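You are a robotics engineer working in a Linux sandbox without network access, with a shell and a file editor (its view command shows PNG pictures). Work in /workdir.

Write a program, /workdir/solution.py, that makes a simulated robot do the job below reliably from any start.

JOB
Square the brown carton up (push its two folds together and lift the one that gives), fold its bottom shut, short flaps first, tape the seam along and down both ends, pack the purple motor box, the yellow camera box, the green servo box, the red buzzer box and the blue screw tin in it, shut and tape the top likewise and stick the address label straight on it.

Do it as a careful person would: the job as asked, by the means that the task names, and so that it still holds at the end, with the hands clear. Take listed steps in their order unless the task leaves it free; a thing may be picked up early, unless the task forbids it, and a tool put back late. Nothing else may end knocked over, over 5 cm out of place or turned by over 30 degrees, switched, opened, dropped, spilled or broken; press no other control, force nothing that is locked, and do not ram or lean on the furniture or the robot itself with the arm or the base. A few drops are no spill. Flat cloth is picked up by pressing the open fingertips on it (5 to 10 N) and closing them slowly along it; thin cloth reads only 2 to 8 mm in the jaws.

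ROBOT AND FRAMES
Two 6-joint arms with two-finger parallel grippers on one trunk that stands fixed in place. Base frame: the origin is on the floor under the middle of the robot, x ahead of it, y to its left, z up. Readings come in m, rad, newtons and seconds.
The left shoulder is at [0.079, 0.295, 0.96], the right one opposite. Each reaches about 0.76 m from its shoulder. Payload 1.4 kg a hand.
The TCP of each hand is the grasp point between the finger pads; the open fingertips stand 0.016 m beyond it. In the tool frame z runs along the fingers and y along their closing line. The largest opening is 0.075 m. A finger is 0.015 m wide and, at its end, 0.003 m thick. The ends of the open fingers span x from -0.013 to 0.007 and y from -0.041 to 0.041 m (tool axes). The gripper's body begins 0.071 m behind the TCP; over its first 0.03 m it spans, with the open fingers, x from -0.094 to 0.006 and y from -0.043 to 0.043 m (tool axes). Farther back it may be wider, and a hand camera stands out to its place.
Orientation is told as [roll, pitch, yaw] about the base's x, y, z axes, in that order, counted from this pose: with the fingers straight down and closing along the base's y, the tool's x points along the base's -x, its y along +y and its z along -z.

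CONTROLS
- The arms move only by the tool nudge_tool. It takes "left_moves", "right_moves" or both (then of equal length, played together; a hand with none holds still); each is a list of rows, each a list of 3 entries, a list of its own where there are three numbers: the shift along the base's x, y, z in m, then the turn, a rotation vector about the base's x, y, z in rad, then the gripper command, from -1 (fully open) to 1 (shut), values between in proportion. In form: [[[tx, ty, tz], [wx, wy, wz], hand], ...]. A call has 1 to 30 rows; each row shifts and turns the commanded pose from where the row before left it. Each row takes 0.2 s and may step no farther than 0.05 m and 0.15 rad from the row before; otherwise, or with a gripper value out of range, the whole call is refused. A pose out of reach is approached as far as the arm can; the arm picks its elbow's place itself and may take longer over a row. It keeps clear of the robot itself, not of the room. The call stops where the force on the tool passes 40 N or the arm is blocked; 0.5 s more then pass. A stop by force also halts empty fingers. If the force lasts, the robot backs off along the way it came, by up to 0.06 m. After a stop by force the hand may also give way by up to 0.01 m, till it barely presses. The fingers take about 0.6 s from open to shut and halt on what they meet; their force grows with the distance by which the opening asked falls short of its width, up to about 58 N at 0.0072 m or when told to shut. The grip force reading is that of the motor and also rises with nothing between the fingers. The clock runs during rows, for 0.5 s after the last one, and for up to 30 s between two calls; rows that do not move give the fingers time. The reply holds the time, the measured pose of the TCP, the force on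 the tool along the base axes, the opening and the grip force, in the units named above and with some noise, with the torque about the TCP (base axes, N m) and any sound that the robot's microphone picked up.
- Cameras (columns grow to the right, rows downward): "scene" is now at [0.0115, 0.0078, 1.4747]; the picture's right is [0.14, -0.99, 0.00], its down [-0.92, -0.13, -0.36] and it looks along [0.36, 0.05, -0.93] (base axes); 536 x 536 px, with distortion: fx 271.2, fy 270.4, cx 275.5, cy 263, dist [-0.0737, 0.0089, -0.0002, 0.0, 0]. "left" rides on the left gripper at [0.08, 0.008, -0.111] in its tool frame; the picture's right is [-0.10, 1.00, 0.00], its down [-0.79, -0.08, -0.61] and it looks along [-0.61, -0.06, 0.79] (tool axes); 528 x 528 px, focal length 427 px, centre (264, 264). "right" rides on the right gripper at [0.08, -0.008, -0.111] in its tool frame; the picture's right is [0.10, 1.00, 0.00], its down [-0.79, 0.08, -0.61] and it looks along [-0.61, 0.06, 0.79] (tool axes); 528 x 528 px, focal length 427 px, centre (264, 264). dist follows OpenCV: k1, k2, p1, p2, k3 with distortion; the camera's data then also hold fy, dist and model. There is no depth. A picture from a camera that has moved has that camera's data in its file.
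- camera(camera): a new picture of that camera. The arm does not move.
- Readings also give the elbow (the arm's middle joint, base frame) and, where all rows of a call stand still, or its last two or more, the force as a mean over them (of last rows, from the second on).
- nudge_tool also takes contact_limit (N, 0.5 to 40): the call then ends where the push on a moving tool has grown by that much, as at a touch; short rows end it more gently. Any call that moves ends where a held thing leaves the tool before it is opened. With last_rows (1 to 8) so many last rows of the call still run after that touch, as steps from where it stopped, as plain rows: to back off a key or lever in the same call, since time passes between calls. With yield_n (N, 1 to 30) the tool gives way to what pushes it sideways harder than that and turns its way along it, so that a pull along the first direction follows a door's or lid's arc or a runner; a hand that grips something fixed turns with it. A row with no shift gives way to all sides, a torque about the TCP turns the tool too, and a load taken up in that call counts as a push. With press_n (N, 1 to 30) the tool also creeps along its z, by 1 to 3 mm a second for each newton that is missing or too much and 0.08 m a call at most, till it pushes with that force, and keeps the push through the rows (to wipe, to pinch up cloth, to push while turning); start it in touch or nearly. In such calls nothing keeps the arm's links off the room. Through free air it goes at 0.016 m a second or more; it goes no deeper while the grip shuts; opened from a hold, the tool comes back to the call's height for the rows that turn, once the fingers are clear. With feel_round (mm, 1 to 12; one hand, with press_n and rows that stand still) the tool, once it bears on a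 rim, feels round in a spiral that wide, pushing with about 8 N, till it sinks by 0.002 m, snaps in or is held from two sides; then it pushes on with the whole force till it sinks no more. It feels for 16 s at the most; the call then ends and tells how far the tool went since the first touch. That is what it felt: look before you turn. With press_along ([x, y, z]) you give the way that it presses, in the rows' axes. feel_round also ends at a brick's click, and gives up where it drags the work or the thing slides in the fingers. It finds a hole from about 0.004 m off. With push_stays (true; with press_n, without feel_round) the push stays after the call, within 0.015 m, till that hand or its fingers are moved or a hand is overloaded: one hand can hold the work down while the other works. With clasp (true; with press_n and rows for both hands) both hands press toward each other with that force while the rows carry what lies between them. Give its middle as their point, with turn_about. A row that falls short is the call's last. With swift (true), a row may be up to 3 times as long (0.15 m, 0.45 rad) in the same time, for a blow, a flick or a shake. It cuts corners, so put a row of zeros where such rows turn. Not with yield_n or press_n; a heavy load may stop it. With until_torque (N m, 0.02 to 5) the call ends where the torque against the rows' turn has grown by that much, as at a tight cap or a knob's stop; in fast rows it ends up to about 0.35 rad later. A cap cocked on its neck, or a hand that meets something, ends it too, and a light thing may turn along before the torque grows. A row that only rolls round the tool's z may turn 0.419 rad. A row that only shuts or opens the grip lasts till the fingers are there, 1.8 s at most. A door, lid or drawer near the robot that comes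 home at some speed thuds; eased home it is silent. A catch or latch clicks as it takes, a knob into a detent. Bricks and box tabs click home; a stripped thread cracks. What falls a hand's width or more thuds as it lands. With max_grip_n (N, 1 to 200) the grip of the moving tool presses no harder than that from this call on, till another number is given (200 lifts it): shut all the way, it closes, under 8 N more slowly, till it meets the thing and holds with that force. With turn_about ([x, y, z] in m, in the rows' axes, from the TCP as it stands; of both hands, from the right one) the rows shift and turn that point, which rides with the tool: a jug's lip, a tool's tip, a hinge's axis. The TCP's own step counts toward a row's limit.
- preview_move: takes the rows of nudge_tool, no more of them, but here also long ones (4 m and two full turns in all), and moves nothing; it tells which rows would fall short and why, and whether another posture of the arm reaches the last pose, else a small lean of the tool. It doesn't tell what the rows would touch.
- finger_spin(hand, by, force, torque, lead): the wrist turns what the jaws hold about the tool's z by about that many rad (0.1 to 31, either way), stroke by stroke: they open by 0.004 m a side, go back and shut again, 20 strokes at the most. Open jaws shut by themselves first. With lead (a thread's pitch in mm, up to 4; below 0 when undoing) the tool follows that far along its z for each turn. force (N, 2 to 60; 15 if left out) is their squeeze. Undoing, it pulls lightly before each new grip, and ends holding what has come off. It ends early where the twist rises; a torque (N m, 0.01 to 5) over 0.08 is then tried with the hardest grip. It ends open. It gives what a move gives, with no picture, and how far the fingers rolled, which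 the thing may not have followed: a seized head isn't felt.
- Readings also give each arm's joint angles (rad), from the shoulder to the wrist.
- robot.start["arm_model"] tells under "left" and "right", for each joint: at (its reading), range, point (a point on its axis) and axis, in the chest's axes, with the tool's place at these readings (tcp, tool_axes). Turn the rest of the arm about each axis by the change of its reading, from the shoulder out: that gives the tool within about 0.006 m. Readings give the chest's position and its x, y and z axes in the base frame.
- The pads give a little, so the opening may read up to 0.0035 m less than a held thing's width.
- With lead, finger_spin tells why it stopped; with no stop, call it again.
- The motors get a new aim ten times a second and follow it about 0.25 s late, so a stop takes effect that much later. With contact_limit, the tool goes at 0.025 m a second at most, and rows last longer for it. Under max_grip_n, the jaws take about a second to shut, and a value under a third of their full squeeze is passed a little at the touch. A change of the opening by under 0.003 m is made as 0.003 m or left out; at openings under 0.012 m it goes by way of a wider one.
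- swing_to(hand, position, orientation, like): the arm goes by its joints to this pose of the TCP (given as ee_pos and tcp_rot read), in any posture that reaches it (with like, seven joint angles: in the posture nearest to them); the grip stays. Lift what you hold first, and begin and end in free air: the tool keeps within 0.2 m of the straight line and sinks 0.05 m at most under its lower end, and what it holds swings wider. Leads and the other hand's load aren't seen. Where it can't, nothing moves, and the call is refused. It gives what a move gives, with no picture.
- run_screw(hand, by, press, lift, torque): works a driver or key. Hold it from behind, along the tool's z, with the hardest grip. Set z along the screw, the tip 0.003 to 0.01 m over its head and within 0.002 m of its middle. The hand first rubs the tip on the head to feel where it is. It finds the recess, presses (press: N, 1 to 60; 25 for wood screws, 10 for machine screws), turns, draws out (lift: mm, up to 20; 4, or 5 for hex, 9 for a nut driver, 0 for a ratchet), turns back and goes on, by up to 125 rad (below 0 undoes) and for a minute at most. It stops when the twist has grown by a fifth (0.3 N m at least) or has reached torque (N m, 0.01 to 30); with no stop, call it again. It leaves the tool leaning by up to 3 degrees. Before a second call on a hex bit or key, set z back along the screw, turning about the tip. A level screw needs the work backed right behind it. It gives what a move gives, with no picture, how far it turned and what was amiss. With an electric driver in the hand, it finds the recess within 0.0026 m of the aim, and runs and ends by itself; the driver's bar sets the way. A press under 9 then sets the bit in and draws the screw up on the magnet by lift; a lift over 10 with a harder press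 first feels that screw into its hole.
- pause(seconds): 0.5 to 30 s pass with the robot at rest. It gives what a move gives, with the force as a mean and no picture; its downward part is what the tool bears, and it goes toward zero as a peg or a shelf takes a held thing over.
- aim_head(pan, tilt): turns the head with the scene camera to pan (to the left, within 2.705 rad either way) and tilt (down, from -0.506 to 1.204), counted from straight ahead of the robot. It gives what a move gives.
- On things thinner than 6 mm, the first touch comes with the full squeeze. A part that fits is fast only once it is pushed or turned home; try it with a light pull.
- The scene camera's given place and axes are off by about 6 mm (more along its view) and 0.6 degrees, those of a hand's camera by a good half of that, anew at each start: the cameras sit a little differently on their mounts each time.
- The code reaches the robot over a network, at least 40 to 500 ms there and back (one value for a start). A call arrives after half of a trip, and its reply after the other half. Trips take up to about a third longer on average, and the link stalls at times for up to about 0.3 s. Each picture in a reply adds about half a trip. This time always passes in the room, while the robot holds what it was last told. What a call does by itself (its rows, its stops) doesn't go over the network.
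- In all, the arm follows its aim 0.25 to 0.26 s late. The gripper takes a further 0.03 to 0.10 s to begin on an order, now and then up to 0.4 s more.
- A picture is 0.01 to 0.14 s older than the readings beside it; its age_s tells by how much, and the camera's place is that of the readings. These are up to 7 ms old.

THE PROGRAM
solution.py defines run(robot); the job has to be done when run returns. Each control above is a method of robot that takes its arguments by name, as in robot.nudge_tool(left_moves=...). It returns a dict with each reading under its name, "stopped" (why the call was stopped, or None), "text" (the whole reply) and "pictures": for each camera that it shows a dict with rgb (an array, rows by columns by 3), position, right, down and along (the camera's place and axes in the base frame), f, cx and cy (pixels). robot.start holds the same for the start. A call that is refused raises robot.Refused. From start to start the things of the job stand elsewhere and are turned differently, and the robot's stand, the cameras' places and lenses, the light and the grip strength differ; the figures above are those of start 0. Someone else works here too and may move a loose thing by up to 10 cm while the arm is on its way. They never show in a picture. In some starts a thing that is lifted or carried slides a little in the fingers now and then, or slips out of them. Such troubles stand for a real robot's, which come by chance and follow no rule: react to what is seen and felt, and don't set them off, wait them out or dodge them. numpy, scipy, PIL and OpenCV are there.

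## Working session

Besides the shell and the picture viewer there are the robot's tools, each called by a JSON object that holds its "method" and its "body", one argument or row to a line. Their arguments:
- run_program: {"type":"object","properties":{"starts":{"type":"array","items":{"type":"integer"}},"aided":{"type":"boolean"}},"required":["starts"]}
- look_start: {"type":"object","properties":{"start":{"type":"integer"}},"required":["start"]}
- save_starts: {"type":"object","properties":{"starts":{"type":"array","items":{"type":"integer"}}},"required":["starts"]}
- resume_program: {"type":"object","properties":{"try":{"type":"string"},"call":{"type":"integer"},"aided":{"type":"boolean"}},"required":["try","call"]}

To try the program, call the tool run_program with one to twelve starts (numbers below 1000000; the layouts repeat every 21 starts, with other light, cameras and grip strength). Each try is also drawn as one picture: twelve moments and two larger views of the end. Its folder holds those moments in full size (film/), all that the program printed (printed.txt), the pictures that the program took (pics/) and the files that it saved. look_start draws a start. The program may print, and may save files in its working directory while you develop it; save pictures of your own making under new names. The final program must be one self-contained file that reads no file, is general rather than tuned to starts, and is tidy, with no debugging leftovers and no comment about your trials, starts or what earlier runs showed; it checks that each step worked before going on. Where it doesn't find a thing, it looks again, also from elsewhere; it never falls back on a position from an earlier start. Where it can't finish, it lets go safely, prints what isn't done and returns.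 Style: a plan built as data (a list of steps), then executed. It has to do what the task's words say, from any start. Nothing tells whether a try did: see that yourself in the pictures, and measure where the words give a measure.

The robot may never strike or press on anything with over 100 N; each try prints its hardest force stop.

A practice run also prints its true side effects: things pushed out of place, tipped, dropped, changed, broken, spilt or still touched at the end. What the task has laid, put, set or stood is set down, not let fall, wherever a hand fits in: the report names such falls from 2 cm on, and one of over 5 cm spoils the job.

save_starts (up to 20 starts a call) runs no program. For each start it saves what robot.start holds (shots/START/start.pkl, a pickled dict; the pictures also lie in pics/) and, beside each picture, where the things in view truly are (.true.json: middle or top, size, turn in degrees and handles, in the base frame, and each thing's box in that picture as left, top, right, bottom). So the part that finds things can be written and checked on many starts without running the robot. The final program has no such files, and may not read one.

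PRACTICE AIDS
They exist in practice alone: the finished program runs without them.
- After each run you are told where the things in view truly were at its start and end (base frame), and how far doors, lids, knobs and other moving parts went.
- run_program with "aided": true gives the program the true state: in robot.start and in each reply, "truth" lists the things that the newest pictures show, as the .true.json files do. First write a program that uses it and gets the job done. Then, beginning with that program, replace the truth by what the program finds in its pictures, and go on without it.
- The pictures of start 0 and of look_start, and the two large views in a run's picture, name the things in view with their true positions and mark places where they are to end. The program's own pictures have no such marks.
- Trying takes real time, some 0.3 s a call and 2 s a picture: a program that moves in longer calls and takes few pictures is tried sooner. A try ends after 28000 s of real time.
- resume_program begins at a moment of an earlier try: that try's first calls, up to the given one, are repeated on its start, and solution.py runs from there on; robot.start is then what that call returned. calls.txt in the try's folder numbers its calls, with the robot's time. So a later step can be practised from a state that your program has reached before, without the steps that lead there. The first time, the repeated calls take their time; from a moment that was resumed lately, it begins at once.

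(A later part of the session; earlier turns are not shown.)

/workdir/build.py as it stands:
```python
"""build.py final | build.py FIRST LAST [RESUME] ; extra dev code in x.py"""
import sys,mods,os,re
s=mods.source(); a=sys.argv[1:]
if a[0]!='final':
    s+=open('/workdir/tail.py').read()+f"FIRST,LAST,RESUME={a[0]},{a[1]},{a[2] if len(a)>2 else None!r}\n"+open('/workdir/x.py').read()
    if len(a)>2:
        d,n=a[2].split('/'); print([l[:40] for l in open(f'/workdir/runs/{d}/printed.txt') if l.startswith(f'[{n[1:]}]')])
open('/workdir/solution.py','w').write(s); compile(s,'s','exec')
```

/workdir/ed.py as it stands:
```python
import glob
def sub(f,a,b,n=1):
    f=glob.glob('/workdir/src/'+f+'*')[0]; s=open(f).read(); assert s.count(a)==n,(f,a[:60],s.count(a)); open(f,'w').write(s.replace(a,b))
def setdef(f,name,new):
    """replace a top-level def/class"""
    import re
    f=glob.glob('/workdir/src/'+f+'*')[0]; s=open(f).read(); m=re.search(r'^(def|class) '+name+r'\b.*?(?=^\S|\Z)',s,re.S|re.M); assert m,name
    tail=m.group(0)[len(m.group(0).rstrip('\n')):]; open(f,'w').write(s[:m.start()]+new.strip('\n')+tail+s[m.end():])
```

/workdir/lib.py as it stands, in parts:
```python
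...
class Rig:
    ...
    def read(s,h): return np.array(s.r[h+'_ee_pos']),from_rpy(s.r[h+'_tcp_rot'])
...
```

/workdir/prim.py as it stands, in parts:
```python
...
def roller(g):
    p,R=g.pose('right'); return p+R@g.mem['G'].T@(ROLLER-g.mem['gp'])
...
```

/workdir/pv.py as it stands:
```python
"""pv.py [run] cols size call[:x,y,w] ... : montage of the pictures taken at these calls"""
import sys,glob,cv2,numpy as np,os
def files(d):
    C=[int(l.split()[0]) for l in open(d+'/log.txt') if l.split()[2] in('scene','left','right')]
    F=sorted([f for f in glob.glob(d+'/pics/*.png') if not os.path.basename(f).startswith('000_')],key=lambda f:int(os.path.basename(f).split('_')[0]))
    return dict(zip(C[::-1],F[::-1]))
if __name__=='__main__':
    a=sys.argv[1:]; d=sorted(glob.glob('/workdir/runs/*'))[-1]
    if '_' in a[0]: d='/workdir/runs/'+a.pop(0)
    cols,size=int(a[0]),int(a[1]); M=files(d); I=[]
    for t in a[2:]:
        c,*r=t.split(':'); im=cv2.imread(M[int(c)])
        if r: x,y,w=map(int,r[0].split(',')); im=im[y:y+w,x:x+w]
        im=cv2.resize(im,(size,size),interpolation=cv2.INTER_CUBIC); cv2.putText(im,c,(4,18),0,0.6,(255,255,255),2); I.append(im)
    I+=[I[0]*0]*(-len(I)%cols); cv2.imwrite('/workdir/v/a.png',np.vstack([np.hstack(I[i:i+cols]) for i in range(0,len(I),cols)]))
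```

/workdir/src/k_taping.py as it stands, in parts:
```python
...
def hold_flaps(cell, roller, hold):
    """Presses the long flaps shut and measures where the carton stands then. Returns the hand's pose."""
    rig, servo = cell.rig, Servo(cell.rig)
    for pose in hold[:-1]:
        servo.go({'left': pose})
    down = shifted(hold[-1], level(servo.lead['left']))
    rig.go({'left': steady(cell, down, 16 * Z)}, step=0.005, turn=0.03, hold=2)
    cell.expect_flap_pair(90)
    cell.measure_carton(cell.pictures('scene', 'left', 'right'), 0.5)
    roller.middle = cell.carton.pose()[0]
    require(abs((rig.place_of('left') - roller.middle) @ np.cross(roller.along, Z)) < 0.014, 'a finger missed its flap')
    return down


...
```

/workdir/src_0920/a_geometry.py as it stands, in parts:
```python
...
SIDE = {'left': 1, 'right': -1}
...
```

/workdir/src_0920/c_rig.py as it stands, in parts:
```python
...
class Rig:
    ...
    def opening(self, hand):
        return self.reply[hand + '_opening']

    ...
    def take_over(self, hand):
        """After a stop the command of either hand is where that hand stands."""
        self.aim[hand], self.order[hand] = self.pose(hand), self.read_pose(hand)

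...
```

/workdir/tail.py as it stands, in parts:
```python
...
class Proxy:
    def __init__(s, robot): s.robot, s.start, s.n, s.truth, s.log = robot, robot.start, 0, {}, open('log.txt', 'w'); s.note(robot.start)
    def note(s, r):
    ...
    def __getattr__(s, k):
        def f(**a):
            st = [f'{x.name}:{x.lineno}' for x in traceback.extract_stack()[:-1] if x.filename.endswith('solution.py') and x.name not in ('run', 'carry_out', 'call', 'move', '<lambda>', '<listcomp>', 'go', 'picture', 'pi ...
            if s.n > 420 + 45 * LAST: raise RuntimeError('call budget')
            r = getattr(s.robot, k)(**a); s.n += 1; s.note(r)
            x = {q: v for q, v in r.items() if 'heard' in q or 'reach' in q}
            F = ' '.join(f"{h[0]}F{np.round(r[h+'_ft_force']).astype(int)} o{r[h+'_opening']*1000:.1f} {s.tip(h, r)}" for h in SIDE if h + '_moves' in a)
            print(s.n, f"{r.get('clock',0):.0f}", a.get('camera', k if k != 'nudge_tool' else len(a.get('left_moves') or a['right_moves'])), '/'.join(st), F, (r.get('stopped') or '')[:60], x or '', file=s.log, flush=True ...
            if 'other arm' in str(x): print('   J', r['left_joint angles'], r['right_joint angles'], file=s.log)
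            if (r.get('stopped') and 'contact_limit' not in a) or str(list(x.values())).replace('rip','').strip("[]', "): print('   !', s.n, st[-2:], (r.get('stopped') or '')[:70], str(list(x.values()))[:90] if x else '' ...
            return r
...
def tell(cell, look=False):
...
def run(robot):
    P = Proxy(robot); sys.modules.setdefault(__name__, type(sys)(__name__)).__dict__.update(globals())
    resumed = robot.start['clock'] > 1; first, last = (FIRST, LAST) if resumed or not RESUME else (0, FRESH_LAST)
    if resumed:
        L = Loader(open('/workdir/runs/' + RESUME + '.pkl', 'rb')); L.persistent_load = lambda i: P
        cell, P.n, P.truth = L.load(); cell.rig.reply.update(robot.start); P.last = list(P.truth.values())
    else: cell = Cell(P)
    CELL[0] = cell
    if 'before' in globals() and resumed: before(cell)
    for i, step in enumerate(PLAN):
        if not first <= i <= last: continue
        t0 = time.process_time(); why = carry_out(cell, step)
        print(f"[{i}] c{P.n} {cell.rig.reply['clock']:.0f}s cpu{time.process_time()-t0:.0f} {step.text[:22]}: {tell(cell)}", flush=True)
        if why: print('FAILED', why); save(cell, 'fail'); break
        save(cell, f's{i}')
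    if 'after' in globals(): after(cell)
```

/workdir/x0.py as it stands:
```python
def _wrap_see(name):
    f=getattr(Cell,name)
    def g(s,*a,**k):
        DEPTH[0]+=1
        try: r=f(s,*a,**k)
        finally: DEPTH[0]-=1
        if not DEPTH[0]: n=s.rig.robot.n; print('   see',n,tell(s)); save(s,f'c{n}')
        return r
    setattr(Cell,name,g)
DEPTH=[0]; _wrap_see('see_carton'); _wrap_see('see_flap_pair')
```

```bash
cd /workdir; python - <<'EOF'
from ed import *
sub('k',"np.cross(roller.along, Z)) < 0.014,","np.cross(roller.along, Z)) < 0.009,")
EOF
sed -n '346,356p' runs/102_start52/log.txt | cut -c1-120; python pv.py 102_start52 3 400 355 356 421; python build.py 8 8 102_start52/s7; cat > x.py <<'EOF'
def before(cell):
    cell.doubted = np.zeros(2); cell.rig.robot.n = 331
    for h in SIDE: cell.rig.take_over(h)
    cell.rig.width = {h: cell.rig.opening(h) for h in SIDE}
EOF
cat x0.py >> x.py; python build.py 8 8 102_start52/s7
```

```text
346 0 scene run_tape:2565/measure_grip:2357   
347 634 13 run_tape:2566/travel:1312 lF[-5  2 -2] o37.1 438.6,72.1,238.5  
348 634 1 tape_seam:2630/run_tape:2569 lF[-6  3 -2] o55.1 439.3,71.4,238.6  
349 636 2 tape_seam:2630/run_tape:2569 lF[1 0 2] o55.1 438.0,71.9,224.2  
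350 636 2 tape_seam:2630/run_tape:2569 lF[-1  0  4] o55.1 440.5,70.1,212.2  
351 638 3 tape_seam:2630/run_tape:2569 lF[0 0 7] o47.2 442.8,68.9,196.0  
352 639 2 tape_seam:2630/run_tape:2569 lF[ 2 -1  8] o40.9 443.1,68.4,183.6  
353 640 2 tape_seam:2630/run_tape:2569 lF[ 3 -1  8] o37.6 443.3,68.9,175.3  
354 643 11 tape_seam:2630/run_tape:2571 lF[ 6 -3 10] o37.6 435.2,74.6,170.1  
355 0 scene tape_seam:2630/run_tape:2573   
356 0 left tape_seam:2630/run_tape:2573   
["[7] c273 511s cpu3 fold the bottom's lon"]
["[7] c273 511s cpu3 fold the bottom's lon"]
```

View /workdir/v/a.png

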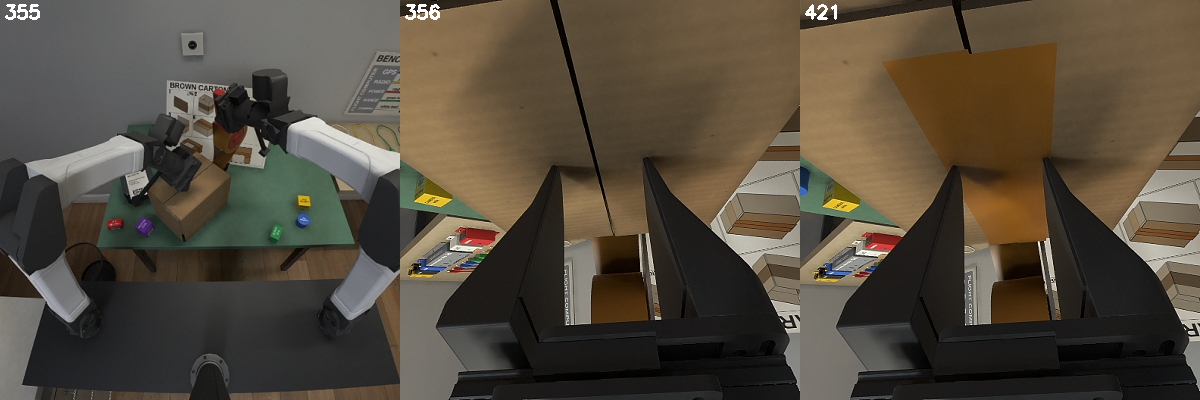

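{"method": "resume_program", "body": {
  "try": "102_start52",
  "call": 331
}}

```text
start 52: the program ran to its end; ended at 808 s after 122 calls; force stops 0; side effects: none; picture: runs/103_start52/film.png
truly, at the start (base frame, m): purple motor box middle [0.367, 0.221, 0.764], turned -31.0 degrees; brown carton inside top [0.457, 0.049, 0.818], turned -87.0 degrees; yellow camera box middle [0.463, -0.271, 0.758], turned 50.0 degrees; green servo box middle [0.341, -0.229, 0.757], turned -28.0 degrees; red buzzer box middle [0.385, 0.333, 0.753], turned 98.0 degrees; blue screw tin middle [0.574, -0.303, 0.756], turned 79.0 degrees; address label middle [0.519, 0.254, 0.815], turned -69.0 degrees; brown carton left bottom flap middle [0.415, 0.082, 0.748], turned to 0.0 degrees (shut 90.0, open 0.0); brown carton front bottom flap middle [0.413, 0.047, 0.742], turned to 0.0 degrees (shut 90.0, open 0.0); brown carton left wall middle [0.495, 0.086, 0.748], turned to 2.0 degrees (shut 90.0, open 0.0); brown carton back bottom flap middle [0.42, -0.103, 0.751], turned to 0.0 degrees (shut 90.0, open 0.0); label feeder middle [0.543, 0.263, 0.777], turned -69.0 degrees; red tape gun middle [0.518, -0.412, 0.769], turned -1.0 degrees; brown carton left top flap middle [0.575, 0.09, 0.748], turned to 0.0 degrees (shut 90.0, open 0.0); brown carton front top flap middle [0.581, 0.055, 0.742], turned to 0.0 degrees (shut 90.0, open 0.0); brown carton right bottom flap middle [0.426, -0.138, 0.744], turned to -0.0 degrees (shut 90.0, open 0.0)
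truly, at the end (base frame, m): brown carton middle [0.414, -0.05, 0.861], turned -25.0 degrees; purple motor box middle [0.367, 0.221, 0.764], turned -31.0 degrees; brown carton inside top [0.446, 0.019, 0.901], turned -25.0 degrees; yellow camera box middle [0.462, -0.351, 0.758], turned 82.0 degrees; green servo box middle [0.341, -0.229, 0.757], turned -28.0 degrees; red buzzer box middle [0.385, 0.333, 0.753], turned 98.0 degrees; blue screw tin middle [0.388, -0.334, 0.756], turned 80.0 degrees; address label middle [0.519, 0.254, 0.815], turned -69.0 degrees; label feeder middle [0.543, 0.263, 0.777], turned -69.0 degrees; red tape gun middle [0.586, -0.372, 0.769], turned 56.0 degrees; brown carton left wall middle [0.347, 0.065, 0.861], turned to 87.9 degrees (shut 90.0, open 0.0); brown carton left bottom flap middle [0.381, 0.048, 0.902], turned to 92.1 degrees (shut 90.0, open 0.0); brown carton back wall middle [0.483, 0.087, 0.861], turned to 92.1 degrees (shut 90.0, open 0.0); brown carton back bottom flap middle [0.467, 0.052, 0.907], turned to 90.4 degrees (shut 90.0, open 0.0); brown carton front bottom flap middle [0.43, -0.016, 0.907], turned to 90.2 degrees (shut 90.0, open 0.0); brown carton left top flap middle [0.347, 0.065, 0.782], turned to 0.0 degrees (shut 90.0, open 0.0)
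truly, parts that move: brown carton left bottom flap turns from 90 (shut) to 0 (open) degrees: 0 at the start, -0.8 to 172 on the way, 92.1 at the end; brown carton front bottom flap turns from 90 (shut) to 0 (open) degrees: 0 at the start, -1.5 to 90.4 on the way, 90.2 at the end; brown carton left wall turns from 90 (shut) to 0 (open) degrees: 2 at the start, 2 to 135 on the way, 87.9 at the end; brown carton back bottom flap turns from 90 (shut) to 0 (open) degrees: 0 at the start, -10.9 to 90.4 on the way, 90.4 at the end; brown carton left top flap turns from 90 (shut) to 0 (open) degrees: 0 at the start, 0 to 0 on the way, 0 at the end; brown carton front top flap turns from 90 (shut) to 0 (open) degrees: 0 at the start, -0.7 to 3.1 on the way, 0.3 at the end; brown carton right bottom flap turns from 90 (shut) to 0 (open) degrees: -0 at the start, -0 to 172 on the way, 92 at the end; brown carton back wall turns from 90 (shut) to 0 (open) degrees: 178 at the start, 45 to 178 on the way, 92.1 at the end
   see 331 mine 0.460,-0.008,157 sk92 fl[45 92 45 91]
   see 331 mine 0.460,-0.008,157 sk92 fl[45 92 46 91]
   see 331 mine 0.460,-0.008,157 sk92 fl[45 92 45 91]
   see 331 mine 0.460,-0.008,157 sk92 fl[45 92 46 91]
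   T 346 the brown carton is not where it was ['tape_seam:2679', 'run_tape:2653', 'confirm:1420']
tape the bottom: the brown carton is not where it was
   see 358 mine 0.457,0.053,136 sk92 fl[44 93 42 91]
   see 358 mine 0.457,0.053,136 sk90 fl[82 93 43 91]
   see 358 mine 0.457,0.053,136 sk90 fl[83 93 44 91]
   see 369 mine 0.456,0.003,156 sk91 fl[87 92 44 91]
   see 369 mine 0.456,0.003,156 sk91 fl[52 92 44 91]
   ! 437 ['run_tape:2664', 'tape_near_wall:2641']  ['rip, snap']
   see 453 mine 0.449,0.018,155 sk91 fl[84 92 81 91]
[8] c453 808s cpu24 tape the bottom: mine 0.449,0.018,155 sk91 fl[90 90 90 90]
```

```bash
cd /workdir; sed -i "s/print('   see',n,tell(s));/print('   see',n,tell(s),file=s.rig.robot.log);/" x0.py; python - <<'EOF'
s=open('tail.py').read()
s=s.replace("""        print(f"[{i}] c{P.n} {cell.rig.reply['clock']:.0f}s cpu{time.process_time()-t0:.0f} {step.text[:22]}: {tell(cell)}", flush=True)
""","""        print(f"[{i}] c{P.n} {cell.rig.reply['clock']:.0f}s cpu{time.process_time()-t0:.0f} {step.text[:22]}: {tell(cell)}", flush=True, file=P.log and sys.stdout if why or i == last else P.steps)
""").replace("open('log.txt', 'w');","open('log.txt', 'w'); s.steps = open('steps.txt', 'w');")
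s=s.replace("if (r.get('stopped') and 'contact_limit' not in a) or str(list(x.values())).replace('rip','').strip(\"[]', \"):","if (r.get('stopped') and 'contact_limit' not in a and 'crease' not in st[-1]) or str(list(x.values())).replace('rip','').replace('snap','').strip(\"[]', \"):")
open('tail.py','w').write(s)
EOF
grep -c "crease' not in" tail.py; cp x0.py x.py; python build.py 0 23; rm -rf src_1020; cp -r src src_1020;  nohup sh -c 'for n in 4 7 8 9; do NOISE=$n nice python dry.py > e$n.txt 2>&1; done' >/dev/null 2>&1 &
```

```text
1
```

{"method": "run_program", "body": {
  "starts": [22,30,32,34,35,37,117,57]
}}

```text
start 22: the program ran to its end; ended at 1278 s after 732 calls; force stops 0; side effects: none; picture: runs/104_start22/film.png
truly, at the start (base frame, m): brown carton middle [0.515, 0.135, 0.742], turned -90.0 degrees; purple motor box middle [0.43, 0.392, 0.764], turned 102.0 degrees; brown carton inside top [0.475, 0.135, 0.818], turned -90.0 degrees; yellow camera box middle [0.485, -0.185, 0.758], turned -88.0 degrees; green servo box middle [0.415, -0.188, 0.757], turned -86.0 degrees; red buzzer box middle [0.46, 0.448, 0.753], turned 3.0 degrees; blue screw tin middle [0.606, -0.158, 0.756], turned -83.0 degrees; address label middle [0.545, 0.345, 0.815], turned -90.0 degrees; red tape gun middle [0.564, -0.301, 0.769], turned 2.0 degrees; label feeder middle [0.571, 0.345, 0.777], turned -90.0 degrees; brown carton left bottom flap middle [0.435, 0.17, 0.748], turned to 0.0 degrees (shut 90.0, open 0.0)
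truly, at the end (base frame, m): brown carton middle [0.449, -0.061, 0.787], turned 156.0 degrees; address label middle [0.496, 0.04, 0.835], turned -113.0 degrees; label feeder middle [0.571, 0.345, 0.777], turned -90.0 degrees; red tape gun middle [0.57, -0.301, 0.769], turned 1.0 degrees; brown carton right top flap middle [0.412, 0.039, 0.829], turned to 89.8 degrees (shut 90.0, open 0.0)
truly, parts that move: brown carton left bottom flap turns from 90 (shut) to 0 (open) degrees: 0 at the start, 0 to 172 on the way, 89.7 at the end; brown carton front bottom flap turns from 90 (shut) to 0 (open) degrees: 0 at the start, -2.6 to 90.4 on the way, 90 at the end; brown carton left wall turns from 90 (shut) to 0 (open) degrees: 2 at the start, 2 to 101.3 on the way, 89.8 at the end; brown carton back bottom flap turns from 90 (shut) to 0 (open) degrees: 0 at the start, -16.5 to 90.4 on the way, 90 at the end; brown carton right bottom flap turns from 90 (shut) to 0 (open) degrees: -0 at the start, -0 to 172 on the way, 89.7 at the end; brown carton back wall turns from 90 (shut) to 0 (open) degrees: 178 at the start, 46.3 to 178 on the way, 90.2 at the end; brown carton right wall turns from 90 (shut) to 0 (open) degrees: 2 at the start, 2 to 133.7 on the way, 89.8 at the end; brown carton left top flap turns from 90 (shut) to 0 (open) degrees: 0 at the start, -64.4 to 136.6 on the way, 89.9 at the end
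   T 79 no room because of the blue screw tin ['square_up:1784', 'push_carton:1763', 'need_room:1300']
[23] c732 1278s cpu0 take the hands clear: mine 0.482,0.009,157 sk89 fl[90 90 90 90]

start 30: the program ran to its end; ended at 1388 s after 765 calls; force stops 1, the hardest at 40 N; side effects: none; picture: runs/104_start30/film.png
truly, at the start (base frame, m): purple motor box middle [0.419, 0.386, 0.764], turned -52.0 degrees; brown carton inside top [0.399, 0.188, 0.818], turned -66.0 degrees; yellow camera box middle [0.61, -0.128, 0.758], turned 23.0 degrees; green servo box middle [0.35, -0.064, 0.757], turned 24.0 degrees; red buzzer box middle [0.353, 0.484, 0.753], turned 173.0 degrees; blue screw tin middle [0.511, -0.141, 0.756], turned -111.0 degrees; address label middle [0.546, 0.415, 0.815], turned -75.0 degrees; red tape gun middle [0.546, -0.264, 0.769], turned 3.0 degrees; label feeder middle [0.571, 0.422, 0.777], turned -75.0 degrees
truly, at the end (base frame, m): brown carton middle [0.408, -0.058, 0.787], turned 156.0 degrees; address label middle [0.456, 0.038, 0.835], turned -115.0 degrees; label feeder middle [0.571, 0.422, 0.777], turned -75.0 degrees; red tape gun middle [0.547, -0.264, 0.769], turned 3.0 degrees; brown carton right top flap middle [0.372, 0.042, 0.829], turned to 89.7 degrees (shut 90.0, open 0.0); brown carton right wall middle [0.337, 0.058, 0.787], turned to 89.8 degrees (shut 90.0, open 0.0); brown carton back top flap middle [0.455, 0.047, 0.833], turned to 89.8 degrees (shut 90.0, open 0.0)
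truly, parts that move: brown carton left wall turns from 90 (shut) to 0 (open) degrees: 2 at the start, 2 to 135 on the way, 89.8 at the end; brown carton left bottom flap turns from 90 (shut) to 0 (open) degrees: 0 at the start, -0.9 to 172 on the way, 89.7 at the end; brown carton left top flap turns from 90 (shut) to 0 (open) degrees: 0 at the start, -64.9 to 136.5 on the way, 89.7 at the end; brown carton front bottom flap turns from 90 (shut) to 0 (open) degrees: 0 at the start, -0.1 to 90.4 on the way, 90 at the end; brown carton front top flap turns from 90 (shut) to 0 (open) degrees: 0 at the start, -1.1 to 90 on the way, 89.6 at the end; brown carton back bottom flap turns from 90 (shut) to 0 (open) degrees: 0 at the start, -10.7 to 90.4 on the way, 90 at the end; brown carton back wall turns from 90 (shut) to 0 (open) degrees: 178 at the start, 45 to 178 on the way, 90.2 at the end; brown carton right wall turns from 90 (shut) to 0 (open) degrees: 2 at the start, 2 to 135 on the way, 89.8 at the end
   T 78 no room because of the blue screw tin ['square_up:1784', 'push_carton:1763', 'need_room:1300']
   T 138 no room because of the green servo box ['stand_up:1840', 'tip_over:1816', 'need_room:1300']
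   ! 668 ['lay_label:2780', 'take_label:2761'] stopped in row 2 (left hand): the force on the tool passed its limit a 
[23] c765 1388s cpu0 take the hands clear: mine 0.439,0.011,156 sk89 fl[90 90 90 90]

start 32: the program ran to its end; ended at 1253 s after 716 calls; force stops 0; side effects: none; picture: runs/104_start32/film.png
truly, at the start (base frame, m): purple motor box middle [0.383, 0.351, 0.764], turned 180.0 degrees; brown carton inside top [0.428, 0.049, 0.818], turned -65.0 degrees; yellow camera box middle [0.503, -0.279, 0.758], turned -7.0 degrees; green servo box middle [0.447, -0.27, 0.757], turned 87.0 degrees; red buzzer box middle [0.544, 0.289, 0.753], turned -61.0 degrees; blue screw tin middle [0.701, -0.176, 0.756], turned -2.0 degrees; address label middle [0.652, 0.253, 0.815], turned -111.0 degrees; red tape gun middle [0.592, -0.417, 0.769], turned 0.0 degrees; brown carton right bottom flap middle [0.469, -0.136, 0.744], turned to -0.0 degrees (shut 90.0, open 0.0); brown carton back bottom flap middle [0.451, -0.106, 0.751], turned to 0.0 degrees (shut 90.0, open 0.0)
truly, at the end (base frame, m): brown carton middle [0.455, -0.064, 0.787], turned 159.0 degrees; address label middle [0.505, 0.036, 0.837], turned -112.0 degrees; red tape gun middle [0.592, -0.418, 0.769], turned 0.0 degrees
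truly, parts that move: brown carton right bottom flap turns from 90 (shut) to 0 (open) degrees: -0 at the start, -0 to 172 on the way, 89.7 at the end; brown carton back bottom flap turns from 90 (shut) to 0 (open) degrees: 0 at the start, -9.5 to 90.4 on the way, 90 at the end; brown carton left wall turns from 90 (shut) to 0 (open) degrees: 2 at the start, 2 to 92.2 on the way, 89.8 at the end; brown carton left bottom flap turns from 90 (shut) to 0 (open) degrees: 0 at the start, 0 to 172 on the way, 89.7 at the end; brown carton left top flap turns from 90 (shut) to 0 (open) degrees: 0 at the start, -61 to 136.5 on the way, 89.5 at the end; brown carton front bottom flap turns from 90 (shut) to 0 (open) degrees: 0 at the start, -1.5 to 90.4 on the way, 90 at the end; brown carton front top flap turns from 90 (shut) to 0 (open) degrees: 0 at the start, -0.4 to 90 on the way, 87.4 at the end; brown carton back wall turns from 90 (shut) to 0 (open) degrees: 178 at the start, 45 to 178 on the way, 90.2 at the end
[23] c716 1252s cpu0 take the hands clear: mine 0.481,0.007,159 sk89 fl[90 90 90 90]

start 34: the program ran to its end; ended at 2097 s after 1322 calls; force stops 0; side effects: none; picture: runs/104_start34/film.png
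truly, at the start (base frame, m): brown carton middle [0.447, 0.064, 0.742], turned -1.0 degrees; purple motor box middle [0.41, 0.235, 0.764], turned -100.0 degrees; brown carton inside top [0.446, 0.024, 0.818], turned -1.0 degrees; yellow camera box middle [0.556, -0.156, 0.758], turned -144.0 degrees; green servo box middle [0.37, -0.131, 0.757], turned 28.0 degrees; red buzzer box middle [0.351, 0.365, 0.753], turned 135.0 degrees; blue screw tin middle [0.474, -0.138, 0.756], turned 6.0 degrees; address label middle [0.512, 0.328, 0.815], turned -98.0 degrees; brown carton left top flap middle [0.414, 0.144, 0.748], turned to 0.0 degrees (shut 90.0, open 0.0); brown carton left wall middle [0.412, 0.064, 0.748], turned to 2.0 degrees (shut 90.0, open 0.0); brown carton front top flap middle [0.449, 0.147, 0.742], turned to 0.0 degrees (shut 90.0, open 0.0); brown carton left bottom flap middle [0.41, -0.015, 0.748], turned to 0.0 degrees (shut 90.0, open 0.0); brown carton front bottom flap middle [0.445, -0.02, 0.742], turned to 0.0 degrees (shut 90.0, open 0.0); label feeder middle [0.538, 0.325, 0.777], turned -98.0 degrees; red tape gun middle [0.517, -0.306, 0.769], turned 1.0 degrees; brown carton back top flap middle [0.599, 0.144, 0.751], turned to 0.0 degrees (shut 90.0, open 0.0)
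truly, at the end (base frame, m): brown carton middle [0.402, -0.06, 0.787], turned 155.0 degrees; address label middle [0.424, -0.021, 0.836], turned -115.0 degrees; label feeder middle [0.538, 0.325, 0.777], turned -98.0 degrees; red tape gun middle [0.518, -0.307, 0.769], turned 1.0 degrees; brown carton right top flap middle [0.368, 0.041, 0.829], turned to 89.9 degrees (shut 90.0, open 0.0); brown carton right wall middle [0.333, 0.057, 0.787], turned to 89.8 degrees (shut 90.0, open 0.0)
truly, parts that move: brown carton left top flap turns from 90 (shut) to 0 (open) degrees: 0 at the start, -60.7 to 136.5 on the way, 90 at the end; brown carton left wall turns from 90 (shut) to 0 (open) degrees: 2 at the start, 2 to 133.9 on the way, 89.8 at the end; brown carton front top flap turns from 90 (shut) to 0 (open) degrees: 0 at the start, -0.9 to 90.3 on the way, 90.2 at the end; brown carton left bottom flap turns from 90 (shut) to 0 (open) degrees: 0 at the start, -0.4 to 172 on the way, 89.7 at the end; brown carton front bottom flap turns from 90 (shut) to 0 (open) degrees: 0 at the start, -3.3 to 90.4 on the way, 90 at the end; brown carton back top flap turns from 90 (shut) to 0 (open) degrees: 0 at the start, 0 to 90.3 on the way, 90.2 at the end; brown carton back wall turns from 90 (shut) to 0 (open) degrees: 178 at the start, 46.1 to 178 on the way, 90.2 at the end; brown carton right top flap turns from 90 (shut) to 0 (open) degrees: -0 at the start, -66.7 to 137.1 on the way, 89.9 at the end
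   T 45 no room because of the purple motor box and the yellow camera box and  ['square_up:1785', 'slide_carton:1706', 'need_room:1300']
   ! 53 ['set_aside:2228', 'pick:2154'] stopped in row 4 (right hand): the held thing left the tool; the comma 
   T 53 a move was stopped in row 4 (right hand): the held thing left the tool ['set_aside:2228', 'pick:2154', 'go:522']
   T 53 the blue screw tin slipped out of the fingers ['set_aside:2228', 'pick:2153', 'carrying:2167']
square the carton up: the blue screw tin slipped out of the fingers
   T 166 no room because of the purple motor box ['square_up:1785', 'slide_carton:1706', 'need_room:1300']
   T 360 the carton does not stay square ['square_up:1787']
square the carton up: the carton does not stay square
   T 541 the carton does not stay square ['square_up:1787']
square the carton up: the carton does not stay square
   T 608 no room because of the yellow camera box ['square_up:1784', 'push_carton:1763', 'need_room:1300']
   ! 1279 ['put_gun_back:2482', 'take_gun:2418'] stopped in row 6 (right hand): the held thing left the tool; the comma 
   T 1279 the tape gun slipped out of the fingers ['take_gun:2419', 'measure_grip:2370', 'check_gun:2365']
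put the tape gun back: the tape gun slipped out of the fingers
[23] c1322 2097s cpu0 take the hands clear: mine 0.436,0.007,155 sk89 fl[90 90 90 90]

start 35: the program ran to its end; ended at 1379 s after 828 calls; force stops 0; side effects: none; picture: runs/104_start35/film.png
truly, at the start (base frame, m): brown carton middle [0.522, 0.197, 0.742], turned -89.0 degrees; purple motor box middle [0.363, 0.324, 0.764], turned 102.0 degrees; brown carton inside top [0.483, 0.196, 0.818], turned -89.0 degrees; yellow camera box middle [0.425, -0.132, 0.758], turned -61.0 degrees; green servo box middle [0.352, -0.12, 0.757], turned -99.0 degrees; red buzzer box middle [0.39, 0.408, 0.753], turned 59.0 degrees; blue screw tin middle [0.587, -0.126, 0.756], turned 89.0 degrees; address label middle [0.509, 0.421, 0.815], turned -120.0 degrees; brown carton left bottom flap middle [0.442, 0.23, 0.748], turned to 0.0 degrees (shut 90.0, open 0.0); brown carton back bottom flap middle [0.442, 0.045, 0.751], turned to 0.0 degrees (shut 90.0, open 0.0); brown carton right bottom flap middle [0.447, 0.01, 0.744], turned to -0.0 degrees (shut 90.0, open 0.0); brown carton front bottom flap middle [0.439, 0.194, 0.742], turned to 0.0 degrees (shut 90.0, open 0.0); label feeder middle [0.532, 0.408, 0.777], turned -120.0 degrees; brown carton left wall middle [0.521, 0.232, 0.748], turned to 2.0 degrees (shut 90.0, open 0.0); brown carton back wall middle [0.526, 0.047, 0.751], turned to 178.0 degrees (shut 90.0, open 0.0); brown carton left top flap middle [0.601, 0.234, 0.748], turned to 0.0 degrees (shut 90.0, open 0.0)
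truly, at the end (base frame, m): brown carton middle [0.411, -0.071, 0.787], turned 157.0 degrees; address label middle [0.432, -0.034, 0.835], turned -113.0 degrees; label feeder middle [0.532, 0.408, 0.777], turned -120.0 degrees; red tape gun middle [0.491, -0.252, 0.769], turned 0.0 degrees; brown carton right top flap middle [0.373, 0.029, 0.829], turned to 89.8 degrees (shut 90.0, open 0.0)
truly, parts that move: brown carton left bottom flap turns from 90 (shut) to 0 (open) degrees: 0 at the start, 0 to 172 on the way, 89.7 at the end; brown carton back bottom flap turns from 90 (shut) to 0 (open) degrees: 0 at the start, -9.8 to 90.4 on the way, 90 at the end; brown carton right bottom flap turns from 90 (shut) to 0 (open) degrees: -0 at the start, -0 to 172 on the way, 89.7 at the end; brown carton front bottom flap turns from 90 (shut) to 0 (open) degrees: 0 at the start, -2 to 90.3 on the way, 89.9 at the end; brown carton left wall turns from 90 (shut) to 0 (open) degrees: 2 at the start, 2 to 133.7 on the way, 89.8 at the end; brown carton back wall turns from 90 (shut) to 0 (open) degrees: 178 at the start, 46.3 to 178 on the way, 90.2 at the end; brown carton left top flap turns from 90 (shut) to 0 (open) degrees: 0 at the start, -65 to 136.6 on the way, 89.9 at the end; brown carton back top flap turns from 90 (shut) to 0 (open) degrees: 0 at the start, 0 to 90.3 on the way, 90 at the end
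   T 79 no room because of the yellow camera box and the blue screw tin ['square_up:1784', 'push_carton:1763', 'need_room:1300']
   T 82 the blue screw tin is not where it was ['set_aside:2228', 'pick:2142', 'confirm:1420']
square the carton up: the blue screw tin is not where it was
   T 117 no room because of the purple motor box ['square_up:1784', 'push_carton:1765']
   T 176 no room because of the green servo box ['stand_up:1840', 'tip_over:1816', 'need_room:1300']
[23] c828 1379s cpu0 take the hands clear: mine 0.441,0.004,158 sk89 fl[90 90 90 90]

start 37: the program ran to its end; ended at 1339 s after 731 calls; force stops 0; side effects: none; picture: runs/104_start37/film.png
truly, at the start (base frame, m): purple motor box middle [0.42, 0.286, 0.764], turned 125.0 degrees; brown carton inside top [0.447, 0.056, 0.818], turned -88.0 degrees; yellow camera box middle [0.451, -0.23, 0.758], turned -90.0 degrees; green servo box middle [0.368, -0.249, 0.757], turned -179.0 degrees; red buzzer box middle [0.37, 0.361, 0.753], turned 6.0 degrees; address label middle [0.523, 0.32, 0.815], turned -66.0 degrees; brown carton back bottom flap middle [0.407, -0.095, 0.751], turned to 0.0 degrees (shut 90.0, open 0.0); brown carton front bottom flap middle [0.403, 0.055, 0.742], turned to 0.0 degrees (shut 90.0, open 0.0); brown carton left bottom flap middle [0.406, 0.09, 0.748], turned to 0.0 degrees (shut 90.0, open 0.0); brown carton back wall middle [0.491, -0.093, 0.751], turned to 178.0 degrees (shut 90.0, open 0.0); brown carton left wall middle [0.486, 0.092, 0.748], turned to 2.0 degrees (shut 90.0, open 0.0); label feeder middle [0.547, 0.331, 0.777], turned -66.0 degrees; brown carton back top flap middle [0.575, -0.091, 0.751], turned to 0.0 degrees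 (shut 90.0, open 0.0); brown carton front top flap middle [0.571, 0.059, 0.742], turned to 0.0 degrees (shut 90.0, open 0.0); brown carton left top flap middle [0.566, 0.094, 0.748], turned to 0.0 degrees (shut 90.0, open 0.0)
truly, at the end (base frame, m): brown carton middle [0.419, -0.062, 0.787], turned 159.0 degrees; address label middle [0.463, 0.038, 0.836], turned -111.0 degrees; label feeder middle [0.547, 0.331, 0.777], turned -66.0 degrees; red tape gun middle [0.63, -0.362, 0.769], turned 9.0 degrees
truly, parts that move: brown carton back bottom flap turns from 90 (shut) to 0 (open) degrees: 0 at the start, -9.9 to 90.4 on the way, 90 at the end; brown carton front bottom flap turns from 90 (shut) to 0 (open) degrees: 0 at the start, -2 to 90.4 on the way, 90 at the end; brown carton left bottom flap turns from 90 (shut) to 0 (open) degrees: 0 at the start, -1.3 to 172 on the way, 89.7 at the end; brown carton back wall turns from 90 (shut) to 0 (open) degrees: 178 at the start, 45.4 to 178 on the way, 90.3 at the end; brown carton left wall turns from 90 (shut) to 0 (open) degrees: 2 at the start, 2 to 131.5 on the way, 89.7 at the end; brown carton back top flap turns from 90 (shut) to 0 (open) degrees: 0 at the start, -0.2 to 90 on the way, 89.5 at the end; brown carton front top flap turns from 90 (shut) to 0 (open) degrees: 0 at the start, -1.2 to 89.8 on the way, 89.3 at the end; brown carton left top flap turns from 90 (shut) to 0 (open) degrees: 0 at the start, -64.9 to 136.5 on the way, 89.7 at the end
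   T 45 no room because of the blue screw tin ['square_up:1781', 'plan_opening:1585']
   T 460 the purple motor box is not where it was ['pack:2305', 'pick:2142', 'confirm:1420']
pack the purple motor box: the purple motor box is not where it was
[23] c731 1339s cpu0 take the hands clear: mine 0.443,0.009,159 sk89 fl[90 90 90 90]

start 117: the program ran to its end; ended at 1431 s after 829 calls; force stops 0; side effects: none; picture: runs/104_start117/film.png
truly, at the start (base frame, m): purple motor box middle [0.356, 0.278, 0.764], turned -124.0 degrees; brown carton inside top [0.487, 0.09, 0.818], turned -106.0 degrees; green servo box middle [0.432, -0.234, 0.757], turned -44.0 degrees; red buzzer box middle [0.446, 0.289, 0.753], turned 76.0 degrees; blue screw tin middle [0.642, -0.186, 0.756], turned -22.0 degrees; address label middle [0.551, 0.281, 0.815], turned -85.0 degrees; brown carton back bottom flap middle [0.404, -0.043, 0.751], turned to 0.0 degrees (shut 90.0, open 0.0); brown carton back wall middle [0.485, -0.065, 0.751], turned to 178.0 degrees (shut 90.0, open 0.0); brown carton front bottom flap middle [0.444, 0.102, 0.742], turned to 0.0 degrees (shut 90.0, open 0.0); brown carton left bottom flap middle [0.457, 0.135, 0.748], turned to 0.0 degrees (shut 90.0, open 0.0); brown carton back top flap middle [0.566, -0.087, 0.751], turned to 0.0 degrees (shut 90.0, open 0.0); brown carton left wall middle [0.534, 0.113, 0.748], turned to 2.0 degrees (shut 90.0, open 0.0)
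truly, at the end (base frame, m): brown carton middle [0.419, -0.056, 0.787], turned 160.0 degrees; address label middle [0.458, 0.053, 0.835], turned -110.0 degrees; red tape gun middle [0.526, -0.349, 0.769], turned 2.0 degrees; label feeder middle [0.577, 0.283, 0.777], turned -85.0 degrees; brown carton right top flap middle [0.376, 0.041, 0.829], turned to 89.9 degrees (shut 90.0, open 0.0)
truly, parts that move: brown carton back bottom flap turns from 90 (shut) to 0 (open) degrees: 0 at the start, -11.4 to 90.3 on the way, 90 at the end; brown carton back wall turns from 90 (shut) to 0 (open) degrees: 178 at the start, 45 to 178 on the way, 90.2 at the end; brown carton front bottom flap turns from 90 (shut) to 0 (open) degrees: 0 at the start, -3.2 to 90.4 on the way, 90 at the end; brown carton left bottom flap turns from 90 (shut) to 0 (open) degrees: 0 at the start, -0.3 to 172 on the way, 89.7 at the end; brown carton back top flap turns from 90 (shut) to 0 (open) degrees: 0 at the start, 0 to 90.3 on the way, 90.2 at the end; brown carton left wall turns from 90 (shut) to 0 (open) degrees: 2 at the start, 2 to 135 on the way, 89.8 at the end; brown carton left top flap turns from 90 (shut) to 0 (open) degrees: 0 at the start, -66.2 to 136.5 on the way, 89.9 at the end; brown carton front top flap turns from 90 (shut) to 0 (open) degrees: 0 at the start, -1.2 to 90.3 on the way, 90 at the end
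   T 45 no room because of the green servo box ['square_up:1781', 'plan_opening:1585']
   T 94 no room because of the blue screw tin ['square_up:1784', 'push_carton:1763', 'need_room:1300']
   T 106 no room because of the yellow camera box and the blue screw tin ['square_up:1784', 'push_carton:1763', 'need_room:1300']
   ! 293 ['tape_seam:2678', 'take_gun:2418'] stopped in row 6 (right hand): the held thing left the tool; the comma 
   T 293 the tape gun slipped out of the fingers ['take_gun:2419', 'measure_grip:2370', 'check_gun:2365']
tape the bottom: the tape gun slipped out of the fingers
   T 540 the purple motor box is not where it was ['pack:2305', 'pick:2142', 'confirm:1420']
pack the purple motor box: the purple motor box is not where it was
[23] c829 1431s cpu0 take the hands clear: mine 0.445,0.011,159 sk89 fl[90 90 90 90]

start 57: the program ran to its end; ended at 1520 s after 788 calls; force stops 0; side effects: none; picture: runs/104_start57/film.png
truly, at the start (base frame, m): brown carton middle [0.462, 0.116, 0.742], turned -99.0 degrees; purple motor box middle [0.362, 0.415, 0.764], turned -114.0 degrees; brown carton inside top [0.423, 0.122, 0.818], turned -99.0 degrees; yellow camera box middle [0.45, -0.195, 0.758], turned -102.0 degrees; green servo box middle [0.354, -0.178, 0.757], turned -127.0 degrees; red buzzer box middle [0.383, 0.304, 0.753], turned -80.0 degrees; blue screw tin middle [0.655, -0.151, 0.756], turned 81.0 degrees; address label middle [0.501, 0.329, 0.815], turned -80.0 degrees; brown carton left bottom flap middle [0.389, 0.163, 0.748], turned to 0.0 degrees (shut 90.0, open 0.0); brown carton front bottom flap middle [0.379, 0.129, 0.742], turned to 0.0 degrees (shut 90.0, open 0.0); brown carton left wall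 middle [0.468, 0.15, 0.748], turned to 2.0 degrees (shut 90.0, open 0.0); label feeder middle [0.527, 0.333, 0.777], turned -80.0 degrees; brown carton back bottom flap middle [0.355, -0.019, 0.751], turned to 0.0 degrees (shut 90.0, open 0.0); brown carton back wall middle [0.438, -0.032, 0.751], turned to 178.0 degrees (shut 90.0, open 0.0); brown carton left top flap middle [0.547, 0.137, 0.748], turned to 0.0 degrees (shut 90.0, open 0.0); brown carton front top flap middle [0.545, 0.102, 0.742], turned to 0.0 degrees (shut 90.0, open 0.0)
truly, at the end (base frame, m): brown carton middle [0.415, -0.056, 0.787], turned 155.0 degrees; address label middle [0.466, 0.04, 0.835], turned -115.0 degrees; label feeder middle [0.527, 0.333, 0.777], turned -80.0 degrees; red tape gun middle [0.537, -0.31, 0.769], turned 2.0 degrees; brown carton right top flap middle [0.38, 0.045, 0.829], turned to 90.0 degrees (shut 90.0, open 0.0)
truly, parts that move: brown carton left bottom flap turns from 90 (shut) to 0 (open) degrees: 0 at the start, -0.8 to 172 on the way, 89.7 at the end; brown carton front bottom flap turns from 90 (shut) to 0 (open) degrees: 0 at the start, -0.4 to 90.4 on the way, 90 at the end; brown carton left wall turns from 90 (shut) to 0 (open) degrees: 2 at the start, 2 to 135 on the way, 89.8 at the end; brown carton back bottom flap turns from 90 (shut) to 0 (open) degrees: 0 at the start, -9.4 to 90.4 on the way, 90 at the end; brown carton back wall turns from 90 (shut) to 0 (open) degrees: 178 at the start, 45 to 178 on the way, 90.2 at the end; brown carton left top flap turns from 90 (shut) to 0 (open) degrees: 0 at the start, -62 to 136.4 on the way, 90 at the end; brown carton front top flap turns from 90 (shut) to 0 (open) degrees: 0 at the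 start, -1.1 to 90.3 on the way, 90 at the end; brown carton back top flap turns from 90 (shut) to 0 (open) degrees: 0 at the start, 0 to 90.3 on the way, 90.3 at the end
   T 47 no room because of the yellow camera box ['square_up:1781', 'plan_opening:1585']
   T 97 no room because of the green servo box and the blue screw tin ['square_up:1784', 'push_carton:1763', 'need_room:1300']
[23] c788 1519s cpu0 take the hands clear: mine 0.443,0.010,155 sk90 fl[90 90 90 90]
```

```bash
cd /workdir; grep -c . e4.txt e7.txt e8.txt e9.txt; grep FAIL e4.txt e7.txt e8.txt e9.txt | cut -c1-300; ls runs/104_start22/film; python - <<'EOF'
import cv2
im=cv2.imread('runs/104_start22/film.png'); print(im.shape)
EOF
```

```text
e4.txt:21
e7.txt:21
e8.txt:21
e9.txt:21
e4.txt:0 905s/36s [1] aside blue 0.08, aside green 0.13, push 0.50,0.04,99 [2] aside yellow 0.25 [5] aside green 0.05 [15] plan_descent:r m0.07 [20] <a finger missed its flap> FAIL @tape_seam:2679/g:56/run_tape:2656/hold_flaps:2590
e4.txt:6 895s/27s [1] aside blue 0.08, aside green 0.26, aside yellow 0.03, push 0.52,0.02,85 [5] aside blue 0.05 [20] <a finger missed its flap> FAIL @tape_seam:2679/g:56/run_tape:2656/hold_flaps:2590
e4.txt:8 860s/55s [1] aside yellow 0.08, push 0.48,-0.02,109, STUCK blue 0.00, push 0.50,-0.06,89 [20] <a finger missed its flap> FAIL @tape_seam:2679/g:56/run_tape:2656/hold_flaps:2590
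e4.txt:9 858s/59s [1] aside blue 0.07, aside green 0.12, STUCK yellow 0.00, aside purple 0.05 [20] <a finger missed its flap> FAIL @tape_seam:2679/g:56/run_tape:2656/hold_flaps:2590
e4.txt:10 454s/20s [1] aside blue 0.18, aside yellow 0.15, push 0.52,-0.03,109, aside yellow 0.09, push 0.55,-0.06,92 [8] <a finger missed its flap> FAIL @tape_seam:2679/g:56/run_tape:2656/hold_flaps:2590
e4.txt:15 431s/20s [1] aside yellow 0.09, aside blue 0.07, aside green 0.10, push 0.47,0.05,101 [8] <a finger missed its flap> FAIL @tape_seam:2679/g:56/run_tape:2656/hold_flaps:2590
e4.txt:18 437s/16s [1] aside yellow 0.16, aside blue 0.11, aside green 0.30, push 0.48,-0.01,91 [8] <a finger missed its flap> FAIL @tape_seam:2679/g:56/run_tape:2656/hold_flaps:2590
e7.txt:8 850s/29s [1] aside yellow 0.08, aside blue 0.08, push 0.48,-0.05,93 [20] <a finger missed its flap> FAIL @tape_seam:2679/g:56/run_tape:2656/hold_flaps:2590
e7.txt:12 544s/22s [1] aside blue 0.04, aside blue 0.27, aside yellow 0.17, aside green 0.05, push 0.52,0.07,92, aside green 0.15, aside yellow 0.24, push 0.52,-0.02,93 [5] aside green 0.04 [8] <a finger missed its flap> FAIL @tape_seam:2679/g:56/run_tape:2656/hold_flaps:2590
e7.txt:14 889s/29s [1] aside blue 0.09, aside yellow 0.08, aside purple 0.17, push 0.54,0.08,94 [10] aside green 0.17 [20] <a finger missed its flap> FAIL @tape_seam:2679/g:56/run_tape:2656/hold_flaps:2590
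e7.txt:16 320s/10s [1] aside blue 0.14 [8] <a finger missed its flap> FAIL @tape_seam:2679/g:56/run_tape:2656/hold_flaps:2590
e7.txt:18 831s/28s [1] aside blue 0.07, push 0.47,0.00,106 [20] <a finger missed its flap> FAIL @tape_seam:2679/g:56/run_tape:2656/hold_flaps:2590
e8.txt:0 900s/35s [1] aside blue 0.05, aside green 0.13, push 0.49,0.05,108 [2] aside yellow 0.25 [13] aside red 0.03 [20] <a finger missed its flap> FAIL @tape_seam:2679/g:56/run_tape:2656/hold_flaps:2590
e8.txt:2 880s/28s [1] aside yellow 0.10, aside yellow 0.29, aside blue 0.20, push 0.49,0.03,94 [20] <a finger missed its flap> FAIL @tape_seam:2679/g:56/run_tape:2656/hold_flaps:2590
e8.txt:5 675s/20s [1] aside blue 0.23, aside green 0.04, aside yellow 0.05, push 0.56,0.07,93 [15] <no pose in plan_descent right m0.59@2/6 q[ 0.69  0.88  1.03  0.92  1.39 -0.88] n16/42 gap -0.007 extra@5> FAIL @pack:2306/plan_descent:2252/bo:92
e8.txt:9 826s/36s [1] aside blue 0.06, aside blue 0.09, aside yellow 0.02, push 0.50,0.13,129, aside yellow 0.28, push 0.57,0.04,90 LOW -0.14 [2] aside yellow 0.13, aside green 0.30 [5] aside yellow 0.17 [15] aside yellow 0.02, <the yellow camera box cannot be taken> FAIL @pack:2303/require:34
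e8.txt:12 475s/24s [1] aside blue 0.04, aside yellow 0.17, aside purple 0.06, push 0.52,0.03,109, STUCK blue 0.00, aside green 0.09, push 0.56,-0.02,91 [8] <a finger missed its flap> FAIL @tape_seam:2679/g:56/run_tape:2656/hold_flaps:2590
e8.txt:14 773s/31s [1] aside purple 0.17, push 0.52,0.16,103, aside blue 0.26, aside yellow 0.29, push 0.54,0.04,89 [2] aside yellow 0.09, aside green 0.26 [15] STUCK yellow 0.00, STUCK yellow 0.00, <the yellow camera box cannot be taken> FAIL @pack:2301/make_graspable:2282/require:34
e9.txt:7 867s/23s [1] aside blue 0.24, aside green 0.12, aside yellow 0.22, push 0.54,0.03,87 [16] pack:l m0.09 [20] <a finger missed its flap> FAIL @tape_seam:2679/g:56/run_tape:2656/hold_flaps:2590
e9.txt:8 851s/27s [1] aside yellow 0.08, aside blue 0.05, push 0.48,-0.04,101 [20] <a finger missed its flap> FAIL @tape_seam:2679/g:56/run_tape:2656/hold_flaps:2590
e9.txt:9 947s/27s [1] aside blue 0.06, push 0.51,0.11,118, aside blue 0.11, aside yellow 0.16, push 0.56,0.06,91 [2] aside green 0.27 [5] aside yellow 0.17 [20] <a finger missed its flap> FAIL @tape_seam:2679/g:56/run_tape:2656/hold_flaps:2590
00_0s.png
01_187s.png
02_480s.png
03_666s.png
04_775s.png
05_847s.png
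06_937s.png
07_1031s.png
08_1121s.png
09_1177s.png
10_1264s.png
11_1278s.png
(1000, 1280, 3)
```

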